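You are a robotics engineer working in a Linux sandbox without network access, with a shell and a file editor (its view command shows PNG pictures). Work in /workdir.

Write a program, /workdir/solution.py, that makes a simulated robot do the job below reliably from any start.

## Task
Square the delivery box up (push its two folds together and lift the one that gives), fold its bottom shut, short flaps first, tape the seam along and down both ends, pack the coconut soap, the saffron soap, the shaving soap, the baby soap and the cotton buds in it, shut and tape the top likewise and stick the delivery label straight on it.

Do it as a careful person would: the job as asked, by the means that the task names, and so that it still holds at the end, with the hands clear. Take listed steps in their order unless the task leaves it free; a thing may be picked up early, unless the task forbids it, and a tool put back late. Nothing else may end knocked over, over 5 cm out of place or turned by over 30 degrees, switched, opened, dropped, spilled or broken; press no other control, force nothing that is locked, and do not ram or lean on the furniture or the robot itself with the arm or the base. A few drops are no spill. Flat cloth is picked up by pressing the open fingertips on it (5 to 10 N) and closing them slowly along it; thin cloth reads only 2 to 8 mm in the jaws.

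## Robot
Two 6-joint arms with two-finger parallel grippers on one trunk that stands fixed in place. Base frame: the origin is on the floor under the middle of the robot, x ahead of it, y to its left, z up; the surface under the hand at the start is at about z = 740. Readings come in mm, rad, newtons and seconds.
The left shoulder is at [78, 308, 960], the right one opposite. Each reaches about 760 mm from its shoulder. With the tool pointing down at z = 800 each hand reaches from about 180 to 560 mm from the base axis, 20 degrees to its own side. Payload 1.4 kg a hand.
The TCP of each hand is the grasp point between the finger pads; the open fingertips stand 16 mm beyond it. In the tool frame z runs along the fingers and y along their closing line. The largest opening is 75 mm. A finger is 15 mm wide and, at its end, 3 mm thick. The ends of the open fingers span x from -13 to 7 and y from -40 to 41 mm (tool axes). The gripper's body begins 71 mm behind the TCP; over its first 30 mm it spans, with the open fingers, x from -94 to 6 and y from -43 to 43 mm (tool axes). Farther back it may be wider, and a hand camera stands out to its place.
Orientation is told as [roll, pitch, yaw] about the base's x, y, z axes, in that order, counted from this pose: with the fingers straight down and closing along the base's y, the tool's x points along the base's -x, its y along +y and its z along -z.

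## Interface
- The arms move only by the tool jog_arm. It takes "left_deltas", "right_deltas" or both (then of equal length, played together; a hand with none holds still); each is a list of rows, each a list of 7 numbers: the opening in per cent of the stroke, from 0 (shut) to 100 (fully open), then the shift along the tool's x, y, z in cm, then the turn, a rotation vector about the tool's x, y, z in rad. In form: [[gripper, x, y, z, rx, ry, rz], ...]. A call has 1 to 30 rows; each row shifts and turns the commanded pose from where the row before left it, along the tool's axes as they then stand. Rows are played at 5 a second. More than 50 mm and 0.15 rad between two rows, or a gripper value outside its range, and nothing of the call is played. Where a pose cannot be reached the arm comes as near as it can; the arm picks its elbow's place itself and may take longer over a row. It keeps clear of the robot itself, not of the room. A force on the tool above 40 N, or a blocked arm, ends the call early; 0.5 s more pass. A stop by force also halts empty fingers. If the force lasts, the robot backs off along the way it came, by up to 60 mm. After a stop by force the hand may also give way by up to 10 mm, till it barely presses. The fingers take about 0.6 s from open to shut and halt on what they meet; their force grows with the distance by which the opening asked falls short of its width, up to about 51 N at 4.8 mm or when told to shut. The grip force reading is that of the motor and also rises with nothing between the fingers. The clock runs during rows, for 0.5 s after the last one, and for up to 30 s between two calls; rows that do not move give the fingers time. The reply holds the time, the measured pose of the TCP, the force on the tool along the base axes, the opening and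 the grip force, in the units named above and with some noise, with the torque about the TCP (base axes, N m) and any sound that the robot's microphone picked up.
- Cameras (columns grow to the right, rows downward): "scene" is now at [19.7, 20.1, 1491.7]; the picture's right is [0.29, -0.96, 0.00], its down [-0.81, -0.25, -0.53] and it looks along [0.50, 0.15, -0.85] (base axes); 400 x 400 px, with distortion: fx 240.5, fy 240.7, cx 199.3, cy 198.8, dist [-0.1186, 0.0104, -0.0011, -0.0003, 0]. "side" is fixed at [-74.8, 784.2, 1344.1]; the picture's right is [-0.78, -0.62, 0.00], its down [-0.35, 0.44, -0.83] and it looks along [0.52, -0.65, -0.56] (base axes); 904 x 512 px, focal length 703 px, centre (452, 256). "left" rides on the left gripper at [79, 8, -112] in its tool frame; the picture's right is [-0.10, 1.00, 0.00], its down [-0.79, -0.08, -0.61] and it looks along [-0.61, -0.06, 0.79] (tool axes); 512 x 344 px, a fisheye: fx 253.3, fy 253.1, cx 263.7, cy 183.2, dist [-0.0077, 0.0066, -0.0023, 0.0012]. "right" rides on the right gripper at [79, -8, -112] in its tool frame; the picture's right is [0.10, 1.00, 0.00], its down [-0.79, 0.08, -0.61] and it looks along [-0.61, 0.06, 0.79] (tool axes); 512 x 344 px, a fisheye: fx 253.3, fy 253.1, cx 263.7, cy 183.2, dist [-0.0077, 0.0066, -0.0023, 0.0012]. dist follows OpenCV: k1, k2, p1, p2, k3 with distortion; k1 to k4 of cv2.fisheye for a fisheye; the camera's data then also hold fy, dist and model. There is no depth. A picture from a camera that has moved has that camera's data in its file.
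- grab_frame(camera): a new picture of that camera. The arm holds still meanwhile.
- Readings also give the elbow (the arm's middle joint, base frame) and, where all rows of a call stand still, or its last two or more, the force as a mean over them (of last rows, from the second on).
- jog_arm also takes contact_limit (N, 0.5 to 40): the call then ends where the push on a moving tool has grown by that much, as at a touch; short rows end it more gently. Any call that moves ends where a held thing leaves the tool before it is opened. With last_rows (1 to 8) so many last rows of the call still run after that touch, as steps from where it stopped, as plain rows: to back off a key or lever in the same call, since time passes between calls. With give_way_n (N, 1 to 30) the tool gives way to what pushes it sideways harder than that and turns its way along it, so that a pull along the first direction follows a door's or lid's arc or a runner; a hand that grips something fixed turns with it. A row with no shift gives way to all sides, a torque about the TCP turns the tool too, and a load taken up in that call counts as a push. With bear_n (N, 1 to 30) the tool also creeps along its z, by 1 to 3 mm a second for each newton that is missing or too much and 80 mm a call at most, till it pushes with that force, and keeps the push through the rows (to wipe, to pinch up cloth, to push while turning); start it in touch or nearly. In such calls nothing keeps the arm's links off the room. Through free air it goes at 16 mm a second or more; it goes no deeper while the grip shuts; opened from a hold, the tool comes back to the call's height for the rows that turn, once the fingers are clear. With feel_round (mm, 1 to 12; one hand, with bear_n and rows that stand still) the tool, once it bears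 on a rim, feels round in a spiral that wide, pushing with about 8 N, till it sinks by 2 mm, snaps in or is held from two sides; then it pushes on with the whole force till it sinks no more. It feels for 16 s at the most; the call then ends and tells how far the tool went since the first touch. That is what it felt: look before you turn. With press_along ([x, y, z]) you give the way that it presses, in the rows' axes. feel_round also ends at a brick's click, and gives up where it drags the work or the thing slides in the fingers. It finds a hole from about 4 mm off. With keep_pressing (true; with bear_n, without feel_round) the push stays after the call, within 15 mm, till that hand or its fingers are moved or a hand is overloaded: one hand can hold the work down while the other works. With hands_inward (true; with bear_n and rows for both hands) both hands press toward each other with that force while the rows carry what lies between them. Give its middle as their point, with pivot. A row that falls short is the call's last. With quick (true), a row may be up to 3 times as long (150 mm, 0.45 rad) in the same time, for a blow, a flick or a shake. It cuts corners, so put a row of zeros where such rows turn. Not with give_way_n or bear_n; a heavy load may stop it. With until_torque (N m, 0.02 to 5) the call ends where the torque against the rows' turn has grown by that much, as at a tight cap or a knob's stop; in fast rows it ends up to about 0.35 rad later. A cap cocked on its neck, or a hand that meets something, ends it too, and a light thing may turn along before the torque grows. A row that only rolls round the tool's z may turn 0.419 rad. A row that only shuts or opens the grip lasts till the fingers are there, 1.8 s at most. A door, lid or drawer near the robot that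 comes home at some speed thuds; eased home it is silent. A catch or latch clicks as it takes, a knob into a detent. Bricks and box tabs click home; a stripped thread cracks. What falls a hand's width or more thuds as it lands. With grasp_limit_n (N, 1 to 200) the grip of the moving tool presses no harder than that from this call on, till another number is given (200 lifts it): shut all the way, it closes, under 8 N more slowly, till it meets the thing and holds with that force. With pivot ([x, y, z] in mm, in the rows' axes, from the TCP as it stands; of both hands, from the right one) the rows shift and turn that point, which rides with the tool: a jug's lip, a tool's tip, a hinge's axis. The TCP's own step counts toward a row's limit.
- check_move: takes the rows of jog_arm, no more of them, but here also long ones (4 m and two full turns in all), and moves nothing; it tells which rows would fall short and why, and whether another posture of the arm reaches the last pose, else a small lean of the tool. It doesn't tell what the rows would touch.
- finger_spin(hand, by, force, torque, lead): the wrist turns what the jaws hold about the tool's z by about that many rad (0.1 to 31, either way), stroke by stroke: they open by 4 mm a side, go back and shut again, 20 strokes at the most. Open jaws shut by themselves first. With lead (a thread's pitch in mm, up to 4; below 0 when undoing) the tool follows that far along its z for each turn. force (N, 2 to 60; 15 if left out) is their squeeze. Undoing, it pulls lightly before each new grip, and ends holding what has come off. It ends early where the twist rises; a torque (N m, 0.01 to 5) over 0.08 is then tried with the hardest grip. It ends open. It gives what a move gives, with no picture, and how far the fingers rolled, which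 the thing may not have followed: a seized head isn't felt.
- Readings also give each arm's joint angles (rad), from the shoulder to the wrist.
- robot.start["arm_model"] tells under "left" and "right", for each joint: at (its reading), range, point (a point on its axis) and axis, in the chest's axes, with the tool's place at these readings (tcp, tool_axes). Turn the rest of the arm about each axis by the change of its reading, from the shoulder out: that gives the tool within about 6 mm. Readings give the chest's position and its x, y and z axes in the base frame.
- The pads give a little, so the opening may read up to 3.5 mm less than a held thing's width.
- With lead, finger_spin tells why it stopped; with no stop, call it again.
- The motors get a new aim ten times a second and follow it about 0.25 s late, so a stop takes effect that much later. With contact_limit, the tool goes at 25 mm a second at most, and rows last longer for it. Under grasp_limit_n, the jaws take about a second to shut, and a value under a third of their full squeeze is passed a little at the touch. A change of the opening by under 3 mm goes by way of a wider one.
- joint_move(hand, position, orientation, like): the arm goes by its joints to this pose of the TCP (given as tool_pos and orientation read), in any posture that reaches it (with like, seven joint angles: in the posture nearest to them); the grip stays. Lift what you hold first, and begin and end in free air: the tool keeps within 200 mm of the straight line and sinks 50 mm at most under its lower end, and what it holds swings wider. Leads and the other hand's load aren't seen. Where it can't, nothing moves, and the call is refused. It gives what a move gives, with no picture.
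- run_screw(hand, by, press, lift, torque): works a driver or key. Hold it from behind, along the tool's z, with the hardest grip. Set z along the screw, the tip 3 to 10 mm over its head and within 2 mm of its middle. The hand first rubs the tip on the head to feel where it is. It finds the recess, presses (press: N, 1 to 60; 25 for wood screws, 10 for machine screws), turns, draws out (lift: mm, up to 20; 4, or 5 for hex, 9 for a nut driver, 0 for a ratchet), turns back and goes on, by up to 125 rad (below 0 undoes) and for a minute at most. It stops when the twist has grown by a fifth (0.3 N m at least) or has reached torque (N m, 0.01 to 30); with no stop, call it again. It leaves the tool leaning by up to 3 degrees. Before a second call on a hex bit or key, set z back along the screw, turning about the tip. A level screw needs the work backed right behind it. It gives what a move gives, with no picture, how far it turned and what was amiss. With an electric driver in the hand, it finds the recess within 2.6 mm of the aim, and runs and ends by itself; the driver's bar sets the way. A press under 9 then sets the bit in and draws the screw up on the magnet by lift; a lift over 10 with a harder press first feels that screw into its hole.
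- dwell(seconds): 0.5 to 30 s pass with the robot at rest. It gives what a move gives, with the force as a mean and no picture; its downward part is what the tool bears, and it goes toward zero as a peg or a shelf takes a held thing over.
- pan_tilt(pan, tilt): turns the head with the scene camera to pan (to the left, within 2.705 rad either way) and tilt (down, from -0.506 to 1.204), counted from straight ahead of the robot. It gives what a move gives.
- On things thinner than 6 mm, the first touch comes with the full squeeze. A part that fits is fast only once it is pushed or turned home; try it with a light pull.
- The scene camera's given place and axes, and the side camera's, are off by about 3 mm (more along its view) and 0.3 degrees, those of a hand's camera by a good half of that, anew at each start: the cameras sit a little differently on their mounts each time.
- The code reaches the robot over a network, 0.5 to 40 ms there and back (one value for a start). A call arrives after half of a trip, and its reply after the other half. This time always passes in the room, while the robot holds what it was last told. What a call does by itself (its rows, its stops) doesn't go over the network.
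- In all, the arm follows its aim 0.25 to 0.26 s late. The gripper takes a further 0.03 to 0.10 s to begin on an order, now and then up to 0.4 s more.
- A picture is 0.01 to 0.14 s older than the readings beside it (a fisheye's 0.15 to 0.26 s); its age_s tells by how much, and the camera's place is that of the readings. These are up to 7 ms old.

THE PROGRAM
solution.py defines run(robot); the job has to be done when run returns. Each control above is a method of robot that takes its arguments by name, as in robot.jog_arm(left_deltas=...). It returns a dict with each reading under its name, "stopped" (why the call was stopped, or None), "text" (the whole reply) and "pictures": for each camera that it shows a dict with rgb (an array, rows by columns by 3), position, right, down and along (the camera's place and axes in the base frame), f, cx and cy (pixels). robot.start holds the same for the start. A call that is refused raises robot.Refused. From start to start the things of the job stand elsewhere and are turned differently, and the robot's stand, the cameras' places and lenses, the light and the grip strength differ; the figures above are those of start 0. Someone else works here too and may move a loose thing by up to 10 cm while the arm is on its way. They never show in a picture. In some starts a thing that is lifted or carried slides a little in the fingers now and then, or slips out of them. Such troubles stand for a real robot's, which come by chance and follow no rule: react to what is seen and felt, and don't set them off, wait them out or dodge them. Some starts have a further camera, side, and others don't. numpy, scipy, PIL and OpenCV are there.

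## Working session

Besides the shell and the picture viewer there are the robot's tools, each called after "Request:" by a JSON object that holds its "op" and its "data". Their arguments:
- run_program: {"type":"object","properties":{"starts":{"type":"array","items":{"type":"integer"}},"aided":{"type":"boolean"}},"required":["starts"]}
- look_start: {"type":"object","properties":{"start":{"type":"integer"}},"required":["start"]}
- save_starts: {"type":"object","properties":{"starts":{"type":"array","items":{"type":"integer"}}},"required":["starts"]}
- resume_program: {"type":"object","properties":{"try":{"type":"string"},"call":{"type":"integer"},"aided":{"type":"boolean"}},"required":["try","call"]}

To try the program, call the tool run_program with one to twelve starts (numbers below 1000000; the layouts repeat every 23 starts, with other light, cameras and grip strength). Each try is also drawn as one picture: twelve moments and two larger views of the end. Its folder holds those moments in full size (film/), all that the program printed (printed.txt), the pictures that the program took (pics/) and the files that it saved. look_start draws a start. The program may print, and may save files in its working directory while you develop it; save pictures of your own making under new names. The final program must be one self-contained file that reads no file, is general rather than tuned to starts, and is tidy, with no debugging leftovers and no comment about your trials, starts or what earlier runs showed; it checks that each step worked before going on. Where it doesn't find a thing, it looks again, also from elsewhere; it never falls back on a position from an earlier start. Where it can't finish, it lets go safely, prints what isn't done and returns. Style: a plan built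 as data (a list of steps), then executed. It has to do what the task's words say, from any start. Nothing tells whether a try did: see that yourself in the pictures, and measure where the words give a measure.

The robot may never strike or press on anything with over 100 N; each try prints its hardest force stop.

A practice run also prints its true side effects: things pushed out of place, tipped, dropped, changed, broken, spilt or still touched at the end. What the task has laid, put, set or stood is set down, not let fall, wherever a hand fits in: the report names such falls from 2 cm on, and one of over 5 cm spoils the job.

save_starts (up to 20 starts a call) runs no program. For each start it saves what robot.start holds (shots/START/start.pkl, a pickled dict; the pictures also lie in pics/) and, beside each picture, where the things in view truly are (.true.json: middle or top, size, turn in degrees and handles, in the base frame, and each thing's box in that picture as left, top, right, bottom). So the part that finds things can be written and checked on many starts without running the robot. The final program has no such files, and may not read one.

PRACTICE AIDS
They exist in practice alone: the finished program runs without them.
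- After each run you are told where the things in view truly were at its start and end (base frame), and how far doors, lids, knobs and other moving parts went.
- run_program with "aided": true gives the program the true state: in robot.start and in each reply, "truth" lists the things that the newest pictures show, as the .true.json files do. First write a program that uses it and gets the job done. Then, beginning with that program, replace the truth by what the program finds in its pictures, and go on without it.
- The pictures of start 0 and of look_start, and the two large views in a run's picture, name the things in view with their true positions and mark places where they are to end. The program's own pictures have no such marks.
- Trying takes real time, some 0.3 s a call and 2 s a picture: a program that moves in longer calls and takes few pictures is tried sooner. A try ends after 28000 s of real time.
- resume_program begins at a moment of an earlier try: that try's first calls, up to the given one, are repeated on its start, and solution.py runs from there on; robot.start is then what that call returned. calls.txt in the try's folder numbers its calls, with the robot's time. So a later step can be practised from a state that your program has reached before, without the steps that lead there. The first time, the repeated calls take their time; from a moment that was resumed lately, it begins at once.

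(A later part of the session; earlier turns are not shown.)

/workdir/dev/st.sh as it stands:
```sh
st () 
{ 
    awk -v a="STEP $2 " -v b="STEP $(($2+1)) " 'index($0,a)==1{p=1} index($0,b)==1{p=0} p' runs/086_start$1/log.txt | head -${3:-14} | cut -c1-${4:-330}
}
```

```bash
cd /workdir; . dev/st.sh; for s in 13 16 18 19 22 3; do echo "== $s"; awk '/^STEP/{s=$2} /TROUBLE/{print s, $0}' runs/086_start$s/log.txt | cut -c1-170 | head -8; done; st 19 7 20 420; st 1 7 2>/dev/null; st 21 7 ; st 21 10
```

```text
== 13
7    282 TROUBLE too little tape came off on the box's end tape_far_end:209 tape_wall:167 
7    289 TROUBLE the right hand cannot reach its goal tape_far_end:205 ready_to_tape:177 travel:330 
7    295 TROUBLE the right hand cannot reach its goal tape_far_end:205 ready_to_tape:177 travel:330 
7    301 TROUBLE the right hand cannot reach its goal tape_far_end:205 ready_to_tape:177 travel:330 
== 16
7    270 TROUBLE too little tape came off on the box's end tape_far_end:209 tape_wall:167 
7    323 TROUBLE too little tape came off on the box's end tape_far_end:209 tape_wall:167 
7    333 TROUBLE stopped in row 8 (right hand): the held thing left the tool; the commanded pose is now the measured one tape_far_end:205 ready_to_tape:177 travel:340 fol
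7    339 TROUBLE the box does not look as it should recover:222 see_flaps:275 see_box:170 
== 18
7    325 TROUBLE too little tape came off on the box's end tape_far_end:209 tape_wall:167 
7    379 TROUBLE too little tape came off on the box's end tape_far_end:209 tape_wall:167 
9    529 TROUBLE the seam still shows bare tape_seam:243 
10    559 TROUBLE stopped in row 2 (right hand): the arm was blocked; the commanded pose is now the measured one tape_near_end:253 tape_wall:162 roll_along:149 step:138 f
10    585 TROUBLE stopped in row 3 (right hand): the arm was blocked; the commanded pose is now the measured one tape_near_end:253 tape_wall:162 roll_along:149 step:138 f
10    612 TROUBLE stopped in row 1 (right hand): the arm was blocked; the commanded pose is now the measured one tape_near_end:253 tape_wall:162 roll_along:149 step:138 f
10    638 TROUBLE stopped in row 4 (right hand): the arm was blocked; the commanded pose is now the measured one tape_near_end:253 tape_wall:162 roll_along:149 step:138 f
== 19
7    246 TROUBLE too little tape came off on the box's end tape_far_end:209 tape_wall:167 
7    254 TROUBLE the right hand cannot reach its goal tape_far_end:205 ready_to_tape:177 travel:330 
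7    260 TROUBLE the right hand cannot reach its goal tape_far_end:205 ready_to_tape:177 travel:330 
7    266 TROUBLE the right hand cannot reach its goal tape_far_end:205 ready_to_tape:177 travel:330 
== 22
7    305 TROUBLE too little tape came off on the box's end tape_far_end:209 tape_wall:167 
10    418 TROUBLE stopped in row 3 (right hand): the arm was blocked; the commanded pose is now the measured one tape_near_end:253 tape_wall:162 roll_along:149 step:138 f
10    444 TROUBLE stopped in row 3 (right hand): the arm was blocked; the commanded pose is now the measured one tape_near_end:253 tape_wall:162 roll_along:149 step:138 f
10    473 TROUBLE stopped in row 1 (right hand): the arm was blocked; the commanded pose is now the measured one tape_near_end:253 tape_wall:162 roll_along:149 step:138 f
10    501 TROUBLE stopped in row 4 (right hand): the arm was blocked; the commanded pose is now the measured one tape_near_end:253 tape_wall:162 roll_along:149 step:138 f
== 3
7    303 TROUBLE too little tape came off on the box's end tape_far_end:209 tape_wall:167 
17    694 TROUBLE the fingers missed the cotton buds pack:310 lift_packet:134 
17    717 TROUBLE the fingers missed the flap pack:301 bring_box:254 swing_box:221 pinch:197 
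17    729 TROUBLE the fingers missed the flap pack:301 bring_box:254 swing_box:221 pinch:197 
17    740 TROUBLE the fingers missed the flap pack:301 bring_box:254 swing_box:221 pinch:197 
STEP 7 call 185 t 401: tape the bottom seam down its far end 
   189 close look gun 0.90 (2.4 0.00) | err [2 3] 1 
   194 close look gun 0.85 (3.0 0.00) | err [3 1] 0 
   199 close look gun 0.71 (1.8 0.02) | err [5 0] 1 
   199 gun lean 42 
   201 gun gap 38 
   208 box 0.87 [0 0 0 89] | err [2 -1 1] f=53 r=88 b=53 l=88 c=89 
   208 hold gun 0.16 [-2.0 0.12 0.97] [0.23 4.6 -0.86] [0.36 -0.09 0.63] 
   208 helper 30 [-19 42 -83] | 7:0 | 7:0 | 17:1 | 16:1 | 19:1 | 34:2 | 35:2 | 39:2 | 41:2 | 44:3 
  ! 227 jog_arm ['heard: snap'] [0.00 0.00 0.00 -0.00 -0.01 0.00] [-0.01 -0.02 -0.03 -0.09 0.00 -0.00] | 9:0 | 10:0 | 10:0 | 16:0 | 23:0 | 34:0 | 36:0 | 37:0 | 40:1 | 49:1 
   246 TROUBLE too little tape came off on the box's end tape_far_end:209 tape_wall:167 
  ! 249 jog_arm ['heard: snap'] [0.00 0.02 -0.00 0.00 -0.01 0.01] [-0.00 -0.02 -0.01 0.00 0.06 0.06] 
   254 box 0.75 [3 35 18 87 54 87 54 9] | err [2 -1 1] f=53 r=89 b=53 l=89 c=87 
   254 TROUBLE the right hand cannot reach its goal tape_far_end:205 ready_to_tape:177 travel:330 
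   260 box 0.72 [-1 0 0 85 53 87 54 9] | err [2 0 1] f=53 r=89 b=53 l=89 c=87 
   260 TROUBLE the right hand cannot reach its goal tape_far_end:205 ready_to_tape:177 travel:330 
   266 box 0.72 [0 0 0 85 53 87 54 9] | err [2 0 1] f=53 r=89 b=53 l=89 c=87 
   266 TROUBLE the right hand cannot reach its goal tape_far_end:205 ready_to_tape:177 travel:330 
FAILED step 7 call 266: Trouble('the right hand cannot reach its goal') attempt:230 tape_far_end:205 ready_to_tape:177 travel:330 
STEP 7 call 243 t 452: tape the bottom seam down its far end 
   246 close look gun 0.88 (1.9 0.00) | err [2 3] 1 
   251 close look gun 0.83 (2.7 0.00) | err [3 0] 1 
   256 close look gun 0.65 (1.7 0.01) | err [3 -1] 1 
   256 gun lean 10 
   258 gun gap 22 
   265 box 0.91 [-1 -1 0 88] | err [0 -1 1] f=53 r=88 b=53 l=88 c=88 
   265 hold gun 0.53 [0.71 -0.44 -3.5] [-1.5 0.21 -2.0] [-0.23 0.88 -0.42] 
   265 helper 26 [-19 42 -83] | 9:1 | 8:1 | 15:2 | 22:2 | 32:3 
   cpu 3.7 
STEP 10 call 342 t 574: tape the bottom seam down its near end 
   346 box 0.72 [0 0 0 88] | err [0 -2 1] f=90 r=90 b=90 l=90 c=88 
   346 hold gun 0.58 [0.37 0.13 -0.59] [0.22 0.29 0.32] [-0.00 0.54 0.08] 
   346 helper 36 [15 43 25] | 40:1 | 41:1 | 38:1 | 31:2 | 24:2 | 15:2 | 9:3 
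   cpu 2.7 
```

```bash
cd /workdir; . dev/st.sh; for s in 13 16 18 22 3 5 2; do echo "== $s"; st $s 7 60 300 | grep -E "gun gap|helper|snap" | sed 's/\[[^]]*\] \[[^]]*\] |/|/' | cut -c1-220; done
```

```text
== 13
   241 gun gap 39 
   248 helper 34 [-1.4 32 41] | 7:0 | 7:0 | 18:0 | 17:0 | 25:0 | 29:0 | 32:0 | 43:0 | 41:0 | 43:0 | 7:0 | 10:0 | 16:0 | 13:0 | 19:0 | 34:0 | 36:0 | 39:0 | 43:0 | 44:0 
== 16
   228 gun gap 39 
   235 helper 33 [-19 42 -83] | 14:0 | 9:0 | 13:0 | 13:0 | 31:0 | 32:0 | 40:0 | 40:0 | 45:0 | 46:0 | 13:0 | 11:0 | 15:0 | 16:0 | 24:0 | 38:0 | 36:0 | 43:0 | 43:0 | 44:0 
   286 helper 33 [-19 42 -83] | 10:0 | 10:0 | 15:0 | 16:0 | 31:0 | 33:0 | 38:0 | 41:0 | 43:0 | 44:0 | 10:0 | 11:0 | 10:0 | 15:0 | 29:0 | 36:0 | 37:0 | 41:0 | 46:0 | 44:0 
== 18
   282 gun gap 22 
   289 helper 33 [-19 42 -83] | 11:1 | 11:1 | 16:1 | 20:1 | 25:1 | 33:2 | 38:2 | 43:2 | 44:2 | 46:2 
  ! 308 jog_arm ['heard: snap'] | 13:1 | 13:1 | 12:1 | 15:1 | 27:1 | 35:2 | 39:2 | 42:2 | 43:2 | 48:2 
  ! 328 jog_arm ['heard: snap'] [0.00 0.00 -0.01 0.00 -0.01 -0.01] [-0.01 -0.03 -0.01 0.03 0.05 0.04] 
   342 helper 32 [-19 42 -83] | 11:1 | 10:1 | 14:1 | 20:1 | 25:1 | 34:2 | 42:2 | 42:2 | 45:2 | 49:2 
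  ! 362 jog_arm ['heard: snap'] | 9:1 | 11:1 | 20:1 | 22:1 | 22:1 | 32:1 | 43:1 | 38:2 | 49:2 | 46:2 
  ! 382 jog_arm ['heard: snap'] [-0.00 0.01 -0.02 0.01 -0.01 -0.01] [-0.01 -0.03 -0.01 0.02 0.05 0.04] 
   396 helper 32 [-19 42 -83] | 11:1 | 10:1 | 11:1 | 16:1 | 30:1 | 36:1 | 38:1 | 41:1 | 44:1 | 48:1 
  ! 416 jog_arm ['heard: snap'] | 8:1 | 13:2 | 14:2 | 16:2 | 31:2 | 32:2 | 42:2 | 42:2 | 40:2 | 48:2 
== 22
   260 gun gap 22 
   268 helper 33 [-19 42 -83] | 10:1 | 11:1 | 16:1 | 19:1 | 26:1 | 34:2 | 40:2 | 42:2 | 44:2 | 46:2 
  ! 287 jog_arm ['heard: snap'] | 14:1 | 14:1 | 13:1 | 17:1 | 17:1 | 39:2 | 37:2 | 41:2 | 44:2 | 50:2 
  ! 308 jog_arm ['heard: snap'] [0.01 0.00 -0.01 -0.00 -0.01 0.02] [-0.00 -0.02 -0.03 0.00 0.05 0.05] 
   322 helper 31 [-19 42 -83] | 10:1 | 12:2 | 14:2 | 24:2 | 24:2 | 30:2 | 39:3 
== 3
   258 gun gap 22 
   265 helper 33 [-19 42 -83] | 5:1 | 8:1 | 19:2 | 20:2 | 26:2 | 37:2 | 38:2 | 42:2 | 43:2 | 49:2 
  ! 287 jog_arm ['heard: snap'] | 10:1 | 11:1 | 17:1 | 18:1 | 24:1 | 35:2 | 38:2 | 43:2 | 43:2 | 43:2 
  ! 306 jog_arm ['heard: snap'] [0.02 0.01 -0.01 0.03 -0.01 0.04] [-0.01 -0.04 0.00 -0.01 0.05 0.05] 
   319 helper 31 [-19 42 -83] | 5:1 | 7:1 | 15:2 | 25:2 | 25:2 | 37:2 | 39:2 | 43:2 | 42:2 | 47:3 
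== 5
   258 gun gap 22 
   266 helper 26 [-19 42 -83] | 9:1 | 10:1 | 16:2 | 16:2 | 24:2 | 29:2 | 41:3 
== 2
   258 gun gap 22 
   265 helper 26 [-19 42 -83] | 7:1 | 8:1 | 17:2 | 23:2 | 27:2 | 34:2 | 39:3 
```

```bash
cd /workdir; cat src/h_box.py
```

```text
from g_job import *

# ----------------------------------------------------------------------------------------------
# Squaring, moving and turning the box
# ----------------------------------------------------------------------------------------------

SQUARE = 90 * DEG
# The angle in the folds, the front wall's slope (both in degrees), the squeeze, and the height above the bench.
OPENING = ((10, 0, 23, 0), (20, 0, 20, 0), (30, 2, 14, 0), (45, 7, 9, 0), (60, 15, 7, 0), (75, 25, 5, 0),
           (90, 35, 4, 0), (105, 45, 4, 0), (120, 56, 4, 0), (138, 69, 6, 0))
LAYING_DOWN = ((130, 60, 3, 11), (122, 45, 2, 11), (115, 30, 1.5, 9), (108, 16, 1, 5), (100, 5, 1, 3), (95, 0, 0.5, 3),
               (90, 0, 0, 3))
# A flat box opens only when pushed right on its creases: with these openings, the outer fingertips resting on the
# bench hold the inner ones at that height.
SKID_GAPS = {"left": 0, "right": 23}
USUAL_HOLD = (10, 25, 71, 58, -1, 56, 48, -1)


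def both(ways):
    """Turns a list of aims by hand into a list of aims for each hand."""
    return {hand: [way[hand] for way in ways] for hand in ways[0]}


def at_folds(F, pitch, corner, slope, squeeze=0.0, lift=0.0, out=0.0, down=0.0, gaps=SKID_GAPS):
    """Aims that put the edge of each hand's inner fingertip on a fold of the box, which lies round the x axis of F."""
    left = LENGTH * vec(0, math.cos(slope * DEG), math.sin(slope * DEG))
    right = WIDTH * vec(0, -math.cos((corner - slope) * DEG), math.sin((corner - slope) * DEG))
    foot = vec(0, -(left + right)[1] / 2, TABLE - F[2, 3] + 3.2 + lift + 7 * math.sin(pitch))
    aims = {}
    for (hand, s), fold, least in zip(SIDE.items(), (left, right), (21, 15)):
        tilt = np.interp(fold[2] + corner / 3, (6, 28, 150), (least, 23, 45)) * DEG
        R = rot(X, -s * tilt) @ aimed(0, max(pitch, np.interp(fold[2], (100, 200), (0, 0.2))))
        edge = TIP - s * (gaps[hand] / 2 + 3) * Y
        aims[hand] = Aim(pose(apply(F, foot + fold + s * out * Y), F[:3, :3] @ R) @ pose(-edge),
                         F[:3, :3] @ unit(right - left) * s * squeeze - down * Z, edge)
    return aims


def squaring_pitch(job, F):
    """The least forward lean of the hands with which they reach the folds all the way."""
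    for pitch in np.arange(0, 31, 5) * DEG:
        ways = [at_folds(F, pitch, *stage) for stage in (OPENING[0], OPENING[-1], LAYING_DOWN[-1])]
        if all(job.arms[hand].posture_for(aim.pose)[1] > 0.15 for way in ways for hand, aim in way.items()):
            break
    return pitch


def slide_flat_box(job, goal):
    """Presses on the flat box with both hands and slides it to the goal."""
    def pressing(values, F, height=0.0, force=0.0):
        return {hand: tip_at(apply(F, (x, y * s, TABLE - F[2, 3] + 13 + height)), F[:3, :3] @ aimed(0, lean * DEG), -force * Z)
                for (hand, s), (x, y, lean) in zip(SIDE.items(), np.reshape(values, (2, 3)))}

    def score(values, floor):
        ways = both([pressing(values, F, 25) for F in (start, goal)])
        return min(job.ease(hand, aims, job.blocks(["box"]), 40, floor=floor) for hand, aims in ways.items())

    for _ in range(4):
        start = job.box.frame()
        goal = pose((*goal[:2, 3], start[2, 3]), goal[:3, :3])
        if max(vec(*apart(start, goal)) / (8, 3 * DEG)) < 1:
            return
        values = best_choice(score, (-45, 85, 0) * 2, (45, 140, 40) * 2, [(0, 115, 10) * 2], 200, 20)[1]
        job.open_to(left=40, right=40)
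        job.travel(**pressing(values, start, 25))
        job.follow(6, **both([pressing(values, start), pressing(values, start, 0, 6)]))
        job.follow(8, 0.04, **both([pressing(values, blend(start, goal, s), 0, 6) for s in (0.25, 0.5, 0.75, 1)]))
        job.feel(**pressing(values, goal, 0, 6))
        job.follow(**both([pressing(values, goal), pressing(values, goal, 30)]))
        job.put_box(job.box.changed(goal @ inv(start)))
        job.see_box(rigid=True)
    raise Trouble("the flat box does not slide")


def square_up(job, goal):
    """Pushes the two folds together, bends them well past square so that they stay, and lays the tube down."""
    F = job.box.frame()
    pitch, corner = squaring_pitch(job, F), (job.box.corner if job.box.corner > 6 * DEG else FLAT) / DEG
    gaps = {**SKID_GAPS, "right": SKID_GAPS["right"] + (0, 5, -4)[job.failures % 3]}

    def aims(*stage, **options):
        return at_folds(F, pitch, *stage, gaps=gaps, **options)

    def held_apart():
        """How much farther apart the fingertips are than they should be."""
        tips, wanted = zip(*((arm.tip(), apply(arm.aim.pose, TIP)) for arm in job.arms.values()))
        return math.dist(*tips) - math.dist(*wanted)

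    job.open_to(**gaps)
    job.travel(**aims(corner, 0, 0, 25, out=7))
    job.arrive(4, **aims(corner, 0, 0, 8 * (corner < 6), out=7))
    if corner < 6:
        job.follow(4, **both([aims(corner, 0, out=7), aims(corner, 0, out=7, down=3)]))
        job.follow(4, **aims(corner, 0, 8, down=3))
        job.note("squeeze", pitch / DEG, [-arm.shortfall() for arm in job.arms.values()])
        if held_apart() < -12:
            raise Trouble("a fingertip slid over its fold")
        job.follow(**both([aims(corner, 0, 14, down=2), aims(corner, 0, 18)]))
    for angle, slope, squeeze, lift in [stage for stage in OPENING[:-1] if stage[0] > corner]:
        for force in np.linspace(squeeze, min(25, squeeze + 10), 3):
            job.follow(8, 0.04, **aims(angle, slope, force, lift))
            job.note("|", angle, held_apart())
            if held_apart() < 3:
                break
        if not -34 < held_apart() < 9:
            job.follow(8, 0.04, **both([aims(corner, 0, min(8, squeeze)), aims(corner, 0)]))
            raise Trouble("the folds did not give")
    job.follow(8, 0.04, **aims(*OPENING[-1]))
    job.wait(20)
    job.follow(8, 0.04, **aims(*OPENING[-1][:3], 12))
    F = flat_pose(*goal[:2, 3], heading(goal[:3, 0]), F[2, 3])
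    pitch = squaring_pitch(job, F)
    job.follow(8, 0.04, **aims(*OPENING[-1][:3], 12))
    job.follow(8, 0.04, **both([aims(*stage) for stage in LAYING_DOWN] + [aims(90, 0, 0, 12, out=25)]))
    job.put_box(Box(F @ LYING, SQUARE))


def at_walls(values, T, half_width, squeeze=0.0):
    """Aims for the open fingertips on a box's sides; values are the spot (x, z) and each hand's pitch, tilt and roll."""
    aims = {}
    for (hand, s), (pitch, tilt, roll) in zip(SIDE.items(), (values[2:5], values[5:])):
        R = rot(Y, -pitch * DEG) @ rot(X, -s * tilt * DEG) @ aimed(0, 0, math.copysign(SQUARE, roll))
        spot = vec(values[0], s * (half_width + 7 * math.cos(tilt * DEG)), values[1])
        aims[hand] = tip_at(apply(T, spot), T[:3, :3] @ R, -s * squeeze * T[:3, 1])
    return aims


def tip_forward(job, goal):
    """Holds the box between both hands and rolls it a quarter turn away from the robot, onto the goal."""
    box, blocks = job.box, job.blocks(["box"])
    F = box.frame()
    spots = apply(inv(F), corners(box.blocks))
    start, half = F @ pose((spots.min(0) + spots.max(0)) / 2), np.ptp(spots, axis=0) / 2
    wall = min((LENGTH / 2, WIDTH / 2), key=lambda inner: abs(inner - half[1])) + CARD
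    end = flat_pose(*goal[:2, 3], wrap(heading(goal[:3, 0]), SQUARE)) @ pose(R=rot(Y, SQUARE))

    def midway(share, lift=0.0):
        T = blend(start, end, share)
        return shifted(T, Z * (TABLE + lift - corners([(T, half)])[:, 2].min()))

    def holding(values, T, out=0.0, squeeze=0.0):
        return at_walls(values, T, wall + out, squeeze)

    def score(values, floor):
        worst = 25
        for T, out in stages:
            for hand, aim in holding(values, T, out).items():
                if worst > floor:
                    worst = min(worst, job.ease(hand, [aim], blocks, STROKE, None, floor, [(T, half)]))
        return worst - np.hypot(*values[:2]) / 10

    stages = [(midway(0, 8), 20), (midway(1, 8), 20), (midway(0), 0), (midway(1), 0), (midway(0.5, 12), 0)]
    ease, values = best_choice(score, (-25, -25) + (-20, 35, -1) * 2, (25, 25) + (110, 70, 1) * 2,
                               [USUAL_HOLD] + [(0, 0, 55, 55, a, 55, 55, b) for a in (-1, 1) for b in (-1, 1)], 700, 20)
    job.note("tip", ease, values)
    if ease < 0:
        raise Trouble("the hands have no room to turn the box")
    job.open_to(left=STROKE, right=STROKE)
    job.travel(**holding(values, midway(0, 5), 20))
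    job.follow(6, **both([holding(values, midway(0)), holding(values, midway(0), 0, 6)]))
    job.follow(12, **both([holding(values, midway(share, 12), 0, 6) for share in np.linspace(0, 1, 13)]))
    job.follow(6, **both([holding(values, midway(1), 0, 6), holding(values, midway(1)), holding(values, midway(1, 5), 20)]))
    job.put_box(box.changed(midway(1) @ inv(start)))


def hinge(F, side):
    """The crease of an upper flap, its x inward; the short flaps are the even sides."""
    inner, wall = (WIDTH, "front") if side % 2 else (LENGTH, "right")
    return F @ pose(R=rot(Z, side * SQUARE)) @ pose((-(inner + CARD) / 2, 0, HALF_HEIGHT[wall]))


def pinching(along, lean, roll, fold=0.0):
    """The tool's pose on a flap's rim, counted from the flap's hinge."""
    return pose(R=rot(Y, fold)) @ pose((0, along, 58), rot(X, lean * DEG) @ aimed(0, 0, math.copysign(SQUARE, roll)))


def best_pinch(job, hand, side, frames):
    """The easiest pinch on the flap at that side for taking the box through the frames."""
    blocks, fold = job.blocks(["box"]), job.box.flaps[job.box.flap_at(hinge(frames[0], side))]

    def score(values, floor):
        poses = [hinge(F, side) @ pinching(*values, fold) for F in frames]
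        poses += [poses[0] @ pose((0, 0, -40)), poses[-1] @ pose((0, 0, -40))]
        return min(30, job.ease(hand, poses, blocks, 40, floor=floor)) - abs(values[0]) / 10 - 10 * abs(fold)

    ease, values = best_choice(score, (-25, -60, -1), (25, 60, 1), [(0, 0, -1), (0, 0, 1)], 70, 28)
    return ease, hinge(HERE, side) @ pinching(*values, fold)


def pinch(job, **poses):
    """Shuts the fingers on the flaps at these poses."""
    job.open_to(**dict.fromkeys(poses, 40))
    job.travel(**{hand: T @ pose((0, 0, -42)) for hand, T in poses.items()})
    job.arrive(**poses)
    job.grip(**dict.fromkeys(poses, 0))
    if not all(1.0 < job.arms[hand].gap < 6 for hand in poses):
        raise Trouble("the fingers missed the flap")


def unpinch(job, *hands):
    job.grip(**dict.fromkeys(hands, 30))
    job.follow(**{hand: job.arms[hand].aim.pose @ pose((0, 0, -42)) for hand in hands})


def swing_box(job, goal, front_toward=None):
    """Takes the standing box by a long flap and brings its seam onto the goal's x axis, or else half way there."""
    box, start, options = job.box, job.box.frame(), []
    for share in (1, 0.5):
        for half_turns in (0, 1) if max(options, default=[0], key=merit)[0] < 5 else ():
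            end = flat_pose(*goal[:2, 3], heading(goal[:3, 0]) + half_turns * math.pi, start[2, 3])
            front = -(end @ inv(start) @ box.pose)[:3, 1]
            if apart(start, end)[1] < 115 * DEG if front_toward is None else front @ front_toward > 0:
                frames = [blend(start, end, share * s) for s in (0, 0.5, 1)]
                options += [(*best_pinch(job, hand, side, frames), hand, frames) for hand in SIDE for side in LONG]
    ease, grasp, hand, frames = max(options, key=merit)
    end = frames[-1]
    job.note("swing", [round(option[0]) for option in options], hand)
    if ease < 0:
        raise Trouble("no hand reaches a flap to turn the box by")
    job.make_way(hand, [F @ grasp @ pose((0, 0, back)) for F in frames for back in (0, -42)])
    pinch(job, **{hand: start @ grasp})
    lift = 3 if job.packed else 14
    job.follow(12, 0.07, **{hand: [shifted(blend(start, end, s), Z * lift) @ grasp for s in np.linspace(0, 1, 10)]})
    job.arrive(**{hand: end @ grasp})
    job.put_box(box.changed(end @ inv(start)))
    unpinch(job, hand)


def true_up(job):
    """Takes the standing tube by two facing flaps and shifts them till its corners are square."""
    box = job.box
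    true = box.changed(corner=SQUARE + (SQUARE - box.corner) / 4)
    F = box.frame()
    sides = sorted(range(4), key=lambda side: -hinge(F, side)[1, 3])[::3]
    starts, ends = {}, {}
    for hand, side in zip(SIDE, sides):
        wall = box.flap_at(hinge(F, side))[0]
        ends[hand] = F @ best_pinch(job, hand, side, [F])[1]
        starts[hand] = box.parts[wall][0] @ inv(box.changed(corner=SQUARE).parts[wall][0]) @ ends[hand]
        ends[hand] = true.parts[wall][0] @ inv(box.parts[wall][0]) @ starts[hand]
    pinch(job, **starts)
    job.follow(4, 0.03, **ends)
    job.arrive(**ends)
    job.wait(2)
    job.put_box(box.changed(corner=SQUARE))
    unpinch(job, *SIDE)


def bring_box(job, goal, front_toward=None):
    """Sees to it that the standing box is square and on the goal."""
    for _ in range(6):
        F = job.box.frame(heading(goal[:3, 0]))
        if np.linalg.norm((F - goal)[:2, 3]) > 15 or apart(F, goal)[1] > 6 * DEG:
            swing_box(job, goal, front_toward)
        elif abs(job.box.corner - SQUARE) > 4 * DEG and max(job.box.flaps.values()) < 20 * DEG:
            true_up(job)
        else:
            return F
        see_flaps(job)
    raise Trouble("the box does not stand as it should")


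# ----------------------------------------------------------------------------------------------
# Folding the flaps
# ----------------------------------------------------------------------------------------------

SHORT, LONG = (0, 2), (1, 3)
JAMMED = 11.0
SHUT_FINGERS = hand_balls(0)[:2 * len(FINGER_BALLS)]


def see_flaps(job):
    """Looks at the box; returns the upper flaps' folds in degrees, the short flaps' and the long flaps'."""
    end = job.box.upper_end
    job.see_box(loose=[(wall, end) for wall in WALLS if job.box.flaps[wall, end] < SQUARE])
    return [vec(*(job.box.flaps[wall, end] for wall in pair)) / DEG for pair in (WALLS[1::2], WALLS[::2])]


def facing_hinges(F, sides):
    return dict(zip(SIDE, sorted((hinge(F, side) for side in sides), key=lambda H: -H[1, 3])))


def flap_normal(H, fold):
    return H[:3, :3] @ rot(Y, fold * DEG) @ X


def on_flap(H, fold, force=0.0):
    """The aim that lays the open fingertips on the outside of a flap at that fold."""
    R = H[:3, :3] @ aimed(0, np.interp(fold, (0, 90, 141), (60, 45, 36)) * DEG)
    normal, along = flap_normal(H, fold), flap_normal(H, fold - 90)
    balls = (SHUT_FINGERS[:, :3] - TIP) @ R.T
    depth = (balls @ normal + SHUT_FINGERS[:, 3])[balls @ along + 52 < FLAP + 3].max()
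    return tip_at(H[:3, 3] + along * 52 - normal * (depth + CARD / 2), R, normal * force)


def under_hinge(H, out=0.0, force=0.0):
    """The aim that puts the open fingertips against the wall, just below a flap's crease."""
    return tip_at(apply(H, (-CARD / 2 - 5 - out, 0, -9)), H[:3, :3] @ aimed(0, 45 * DEG), force * H[:3, 0])


def fold_flaps(job, hinges, deepest, hardest, seconds, rest, backing=None):
    """Folds flaps and holds them till their creases set. The pushes cancel: a hand folds the facing flap or backs the wall."""
    def aims(fold):
        found = {hand: on_flap(hinges[hand], fold, force) for hand, force in forces.items()}
        if backing:
            found[backing] = under_hinge(hinges[backing], max(0, -fold), sum(forces.values()) * math.cos(fold * DEG))
        return found

    forces = {hand: 0.0 for hand in SIDE if hand != backing}
    flaps = {hand: job.box.flap_at(hinges[hand]) for hand in forces}
    job.open_to(left=50, right=50)
    job.travel(**aims(-22))
    for fold in np.linspace(0, deepest, round(deepest / 13) + 1):
        job.follow(6, **aims(fold))
        for hand, flap in flaps.items():
            touching = fold > job.box.flaps[flap] / DEG - 6
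            forces[hand] = np.clip(job.arms[hand].push() @ flap_normal(hinges[hand], fold), 3 * touching, hardest)
    short = max(job.arms[hand].shortfall() @ flap_normal(hinges[hand], deepest) for hand in flaps)
    job.note("short by", short, forces)
    if short < JAMMED:
        job.wait(seconds)
    forces = dict.fromkeys(forces, 0.0)
    job.follow(8, **both([aims(fold) for fold in np.linspace(deepest - 25, -15 if backing else 25, 4)]))
    job.put_box(job.box.changed(flaps=dict.fromkeys(flaps.values(), rest * DEG)))
    if short >= JAMMED:
        raise Trouble("the flaps jam")


def trap_short_flaps(job, F):
    """Presses both short flaps down with one hand while the other folds a long flap over them."""
    blocks, options = job.blocks(["box"]), []

    def folding(H, end, values, fold):
        return H @ pinching(88 * end, -end * values[0], values[1], fold * DEG)

    def pressing(H, values, height, force=0.0):
        spot = (WIDTH + CARD - values[3], 0, height + 7 * math.sin(values[2] * DEG) - 2)
        return tip_at(apply(H, spot), H[:3, :3] @ aimed(math.pi, values[2] * DEG), -force * Z)

    def score(values, floor):
        worst = job.ease(helper.hand, [pressing(H, values, 0), pressing(H, values, 30)], blocks, STROKE, floor=floor)
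        if worst <= floor:
            return worst
        facing = [block(H, (WIDTH + 1, -100, -100), (WIDTH + 6, 100, FLAP)), block(H, (0, -103, -100), (WIDTH, 103, -2))]
        worst = min(worst, 15 + job.ease(helper.hand, [pressing(H, values, 0)], facing[:1], STROKE))
        beside = helper.body(helper.posture_for(pressing(H, values, 0).pose)[0], STROKE)
        poses = [folding(H, end, values, fold) for fold in (0, 35, 70)]
        return min(worst, job.ease(hand, poses, blocks, 30, beside, floor, facing))

    for hand in SIDE:
        for H in (hinge(F, side) for side in LONG):
            helper, end = job.other(hand), np.sign(H[:3, 1] @ (arm_base(hand) - F[:3, 3]))
            options.append((*best_choice(score, (30, -1, 10, 35), (90, 1, 35, 62), tries=150), hand, helper.hand, H, end))
    ease, values, hand, helper, H, end = max(options, key=merit)
    job.note("trap", [round(option[0]) for option in options], values)
    if ease < 0:
        raise Trouble("the hands have no room to hold the short flaps down")
    job.open_to(**{helper: STROKE})
    job.travel(**{helper: pressing(H, values, 35)})
    job.follow(6, **{helper: pressing(H, values, -4, 8)})
    pinch(job, **{hand: folding(H, end, values, job.box.flaps[job.box.flap_at(H)] / DEG)})
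    for fold in range(10, 71, 10):
        job.feel(**{hand: folding(H, end, values, fold)})
    job.wait(12)
    job.follow(**{hand: [folding(H, end, values, fold) for fold in (60, 50, 40)]})
    trapped = {job.box.flap_at(hinge(F, side)): 85 * DEG for side in SHORT}
    job.put_box(job.box.changed(flaps={job.box.flap_at(H): 38 * DEG, **trapped}))
    job.grip(**{hand: 20})
    job.follow(**{hand: job.arms[hand].aim.pose @ pose((0, 0, -45)), helper: pressing(H, values, 35)})
```

```bash
cd /workdir; cat src/k_label.py; . dev/st.sh; st 18 8 10 250; st 18 9 20 250
```

```text
from j_tape import *

# ----------------------------------------------------------------------------------------------
# The label
# ----------------------------------------------------------------------------------------------


def label_approach(job):
    """The hand, and its pose in the label's frame, that best takes the corner which overhangs the feeder."""
    L, options = job.places["feeder"] @ LABEL_ON_FEEDER, []
    blocks, feeder = job.blocks(["feeder", "box", *GOODS]), placed(job.places["feeder"], FEEDER)
    blocks += Box(job.stations["taping"], SQUARE, dict.fromkeys(FLAPS, SQUARE)).blocks
    for hand, s in SIDE.items():
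        def approach(values):
            R = aimed(-s * values[0] * DEG, values[1] * DEG, -s * math.copysign(SQUARE, values[2]))
            return pose((-39, 28 * s, 0), R) @ pose((0, 0, -4))

        def score(values, floor):
            T = L @ approach(values)
            ease = min(job.ease(hand, [T, T @ pose((0, 0, -40))], blocks, 20), 2 * job.ease(hand, [T], feeder, 0))
            return min(8, ease) - abs(values[0] - 70) / 15 - abs(values[1] - 45) / 10

        ease, values = best_choice(score, (40, 28, -1), (110, 65, 1), [(70, 45, 1), (70, 38, 1)], 200, 7.5)
        options.append((ease, hand, approach(values)))
        job.note("label", hand, ease, values)
    return max(options, key=merit)[1:]


def take_label(job):
    if job.held:
        return
    job.travel(**PARKED)
    kind, screens = job.kinds["feeder"], job.blocks(["feeder"])
    views = job.look("scene")
    seen, score = kind.refine(views, job.places["feeder"], screens)
    if score < SURE:
        job.locate("feeder", views)
    hand, approach = label_approach(job)
    arm, upper = job.arms[hand], np.sign(approach[2, 1])

    def jaws(gap):
        return job.places["feeder"] @ LABEL_ON_FEEDER @ approach @ pose((0, upper * gap / 2, 0))

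    aside = -25 * unit(jaws(0)[:3, 2] * (1, 1, 0))
    job.open_to(**{hand: STROKE})
    job.travel(**{hand: job.above(hand, jaws(0), 80)})
    seen, score = kind.refine(job.look(hand), job.places["feeder"], screens, (12, 6, 3))
    job.note("label seen", score, apart(seen, job.places["feeder"]))
    if score < SURE:
        raise Trouble("the label does not show on the feeder")
    job.put("feeder", seen)
    job.open_to(**{hand: 36})
    job.follow(**{hand: [shifted(jaws(36), aside + 25 * Z), shifted(jaws(36), aside)]})
    job.arrive(6, **{hand: jaws(36)})
    for gap in (20, 10, 0):
        job.open_to(**{hand: gap})
        job.follow(4, **{hand: jaws(gap)})
    job.follow(4, **{hand: shifted(jaws(0), 30 * Z)})
    job.follow(7, **{hand: shifted(jaws(0), 100 * Z)})
    job.note("label gap", arm.gap)
    normal = upper * approach[:3, 1]
    into_jaws = turn_about(approach[:3, 3] + 4 * approach[:3, 2], unit(np.cross(normal, Z)), math.acos(normal[2]))
    hold(job, hand, "label", into_jaws @ approach, 0, np.zeros(3))
    job.things["feeder"] = placed(seen, FEEDER)


def label_place(job):
    """The middle of the front top flap, with the label's length along the seam."""
    F = job.box.frame()
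    return F @ pose((0, -36 * np.sign(job.box.pose[:3, 1] @ F[:3, 1]), LID))


def stick_label(job):
    """Lays the label's free edge on the box, presses it on with the other hand and lets go of the rest."""
    take_label(job)
    hand = next(iter(job.held))
    helper, s = job.other(hand).hand, SIDE[hand]

    def laid(tilt, height=0.0):
        return shifted(label_place(job) @ turn_about(-29 * s * Y, X, s * tilt * DEG) @ job.held[hand][1], height * Z)

    def pressing(values, x, y, height=0.0, force=0.0):
        D = label_place(job)
        spot = apply(D, (x, s * y, height + 7 * math.sin(values[1] * DEG)))
        return tip_at(spot, D[:3, :3] @ aimed(s * values[0] * DEG, values[1] * DEG), -force * Z)

    job.make_way(hand, [laid(20, 35)])
    job.travel(**{hand: laid(20, 35)})
    target = label_place(job)[:3, 3] + 40 * Z
    job.travel(**{helper: job.view_of(helper, target, sorted(-s * vec(70, 150)), (40, 70), (220, 290))})
    views = job.look("scene", helper)
    job.see_box(views, rigid=True)
    grasp = see_hold(job, hand, views)
    if contrast(views, placed(job.arms[hand].tool() @ inv(grasp), LABEL), "white")[0] < 0.4:
        del job.held[hand]
        raise Trouble("the label is not between the fingers")
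    job.arms[hand].carry()
    blocks = job.blocks(["box"])
    away = -unit(laid(0)[:3, 2] * (1, 1, 0))
    tilt = max(range(10, 31, 2),
               key=lambda tilt: min(6, job.ease(hand, [laid(tilt), shifted(laid(tilt), 40 * away)], blocks, 12)) - tilt / 10)
    beside = job.arms[hand].body(job.arms[hand].posture_for(laid(tilt))[0], 12)
    ease, values = best_choice(lambda values, floor: job.ease(helper, [pressing(values, 8, -18), pressing(values, 8, -18, 30)],
                                                              blocks, 45, beside, floor), (75, 10), (105, 50), tries=60, enough=25)
    job.note("label tilt", tilt, ease, values)
    job.open_to(**{helper: 45})
    job.arrive(**{hand: laid(tilt, 8)})
    job.travel(**{helper: pressing(values, 8, -18, 35)})
    job.arrive(3, 0.8, **{hand: laid(tilt, 3)})
    job.feel(3, **{hand: laid(tilt, -1)})
    job.follow(5, **{helper: [pressing(values, 8, -18), pressing(values, 8, -18, 0, 12)]})
    job.wait(1)
    free = shifted(laid(tilt), 5 * Z)
    job.open_to(**{hand: 12})
    job.follow(**{hand: free})
    del job.held[hand]
    job.follow(4, **{hand: shifted(free, 40 * away)})
    job.travel(**{hand: PARKED[hand]})
    for x, y, last in ((-16, 18, (8, -18)), (16, 18, (-16, 18)), (-16, -10, (16, 18))):
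        job.follow(6, **{helper: [pressing(values, *last), pressing(values, *last, 18), pressing(values, x, y, 18),
                                  pressing(values, x, y), pressing(values, x, y, 0, 10)]})
    job.follow(**{helper: [pressing(values, x, y), pressing(values, x, y, 40)]})


def check_label(job):
    views = job.watch_box()
    job.see_box(views, rigid=True)
    D = label_place(job)
    kind = Kind("white", placed(pose((0, 0, D[2, 3] - TABLE)), LABEL), range(0, 180, 10))
    T, score = kind.find(views, where=block_distance(job.box.blocks, FLOOR + 5 * Z) < 10)
    skew = wrap(heading(T[:3, 0]) - heading(D[:3, 0]), math.pi) / DEG
    job.note("label", score, skew, (T - D)[:2, 3])
    if score < SURE or abs(skew) > 8:
        raise Trouble("the label does not show straight on the box")
STEP 8 call 434 t 734: tape the bottom flaps shut 
   438 box 0.87 [0 0 0 90] | err [0 2 1] f=52 r=87 b=52 l=87 c=90 
   438 hold gun 0.71 [0.51 -0.10 1.3] [0.91 0.11 -0.60] [0.53 -0.46 -0.17] 
   438 helper 38 [-65 -5.6 42] 
   445 flaps held [0.61 -4.0 1.6] [0.24 0.35 -14] [0.01 0.04 0.06 0.16 -0.05 0.01] | 91:1 | 92:1 | 89:1 | 81:2 | 72:2 | 65:3 | 61:3 | 56:3 | 49:4 | 44:4 | 34:5 
   cpu 2.1 
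STEP 9 call 463 t 771: tape the bottom seam all along 
   467 box 0.87 [-5 0 1 90] | err [-2 0 1] f=90 r=90 b=90 l=90 c=90 
   467 hold gun 0.53 [-0.29 0.03 -0.74] [-0.26 -0.23 0.54] [0.17 1.2 -0.31] 
   467 tape [1.00 1.00 2.0 4.0 4.0 -3.4 -3.7 -3.7 -3.7 -3.7 -3.7 -2.8] | 6:1 | 7:2 | 6:3 | -2:3 | -12:4 | -19:4 | -23:4 | -29:5 | -37:5 | -40:5 | -47:6 | -52:6 | -59:6 | -62:6 | -71:7 | -76:7 | -82:8 | -82:8 
  ! 490 jog_arm ['the left forearm leant on something, up to 7 N'] [0.04 0.00 0.01 0.05 0.10 -0.05] | -83:8 
  ! 491 jog_arm ['the left forearm leant on something, up to 10 N'] [0.06 -0.00 0.00 0.03 0.16 -0.09] | -81:8 
  ! 492 jog_arm ['the left forearm leant on something, up to 13 N'] [0.08 -0.01 0.00 0.01 0.21 -0.11] | -76:8 
  ! 493 jog_arm ['the left forearm leant on something, up to 12 N'] [0.00 -0.03 -0.04 -0.09 0.00 -0.05] 
   497 box 0.72 [0 3 0 90] | err [-1 4 1] f=90 b=90 l=90 c=90 
   497 hold gun 0.41 [1.3 -0.15 0.94] [-0.15 -1.6 0.32] [-0.18 0.37 -0.07] 
   497 tape [2.9 2.0 2.0 2.0 2.0 2.0 2.0 1.00 1.00 1.00 0.00 1.00] | -75:1 
   508 box 0.86 [0 -1 1 90] | err [-2 3 1] f=90 b=90 l=90 c=90 
   508 hold gun 0.44 [-0.51 -0.00 -1.4] [-0.12 -0.81 0.12] [0.26 0.03 0.14] 
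   508 tape [1.9 2.0 2.0 2.0 2.0 1.00 1.00 1.00 0.00 0.00 2.0 3.0] | -42:1 | -42:1 | -46:2 | -53:2 
   522 box 0.88 [0 0 0 90] | err [-2 3 1] f=90 b=90 l=90 c=90 
   522 hold gun 0.40 [-0.16 -0.00 -0.00] [0.10 -0.06 -0.04] [-0.03 -0.19 -0.52] 
   522 tape [1.5 2.0 2.0 2.0 1.00 1.00 1.00 1.00 0.00 3.0 4.0 4.0] | -43:1 
   529 TROUBLE the seam still shows bare tape_seam:243 
  ! 531 jog_arm ['heard: snap'] [-0.00 0.01 -0.02 0.01 0.00 -0.01] [-0.01 -0.01 -0.02 0.00 0.06 0.05] 
   536 box 0.81 [3 -3 0 89] | err [3 0 1] f=90 r=90 b=90 l=90 c=90 
```

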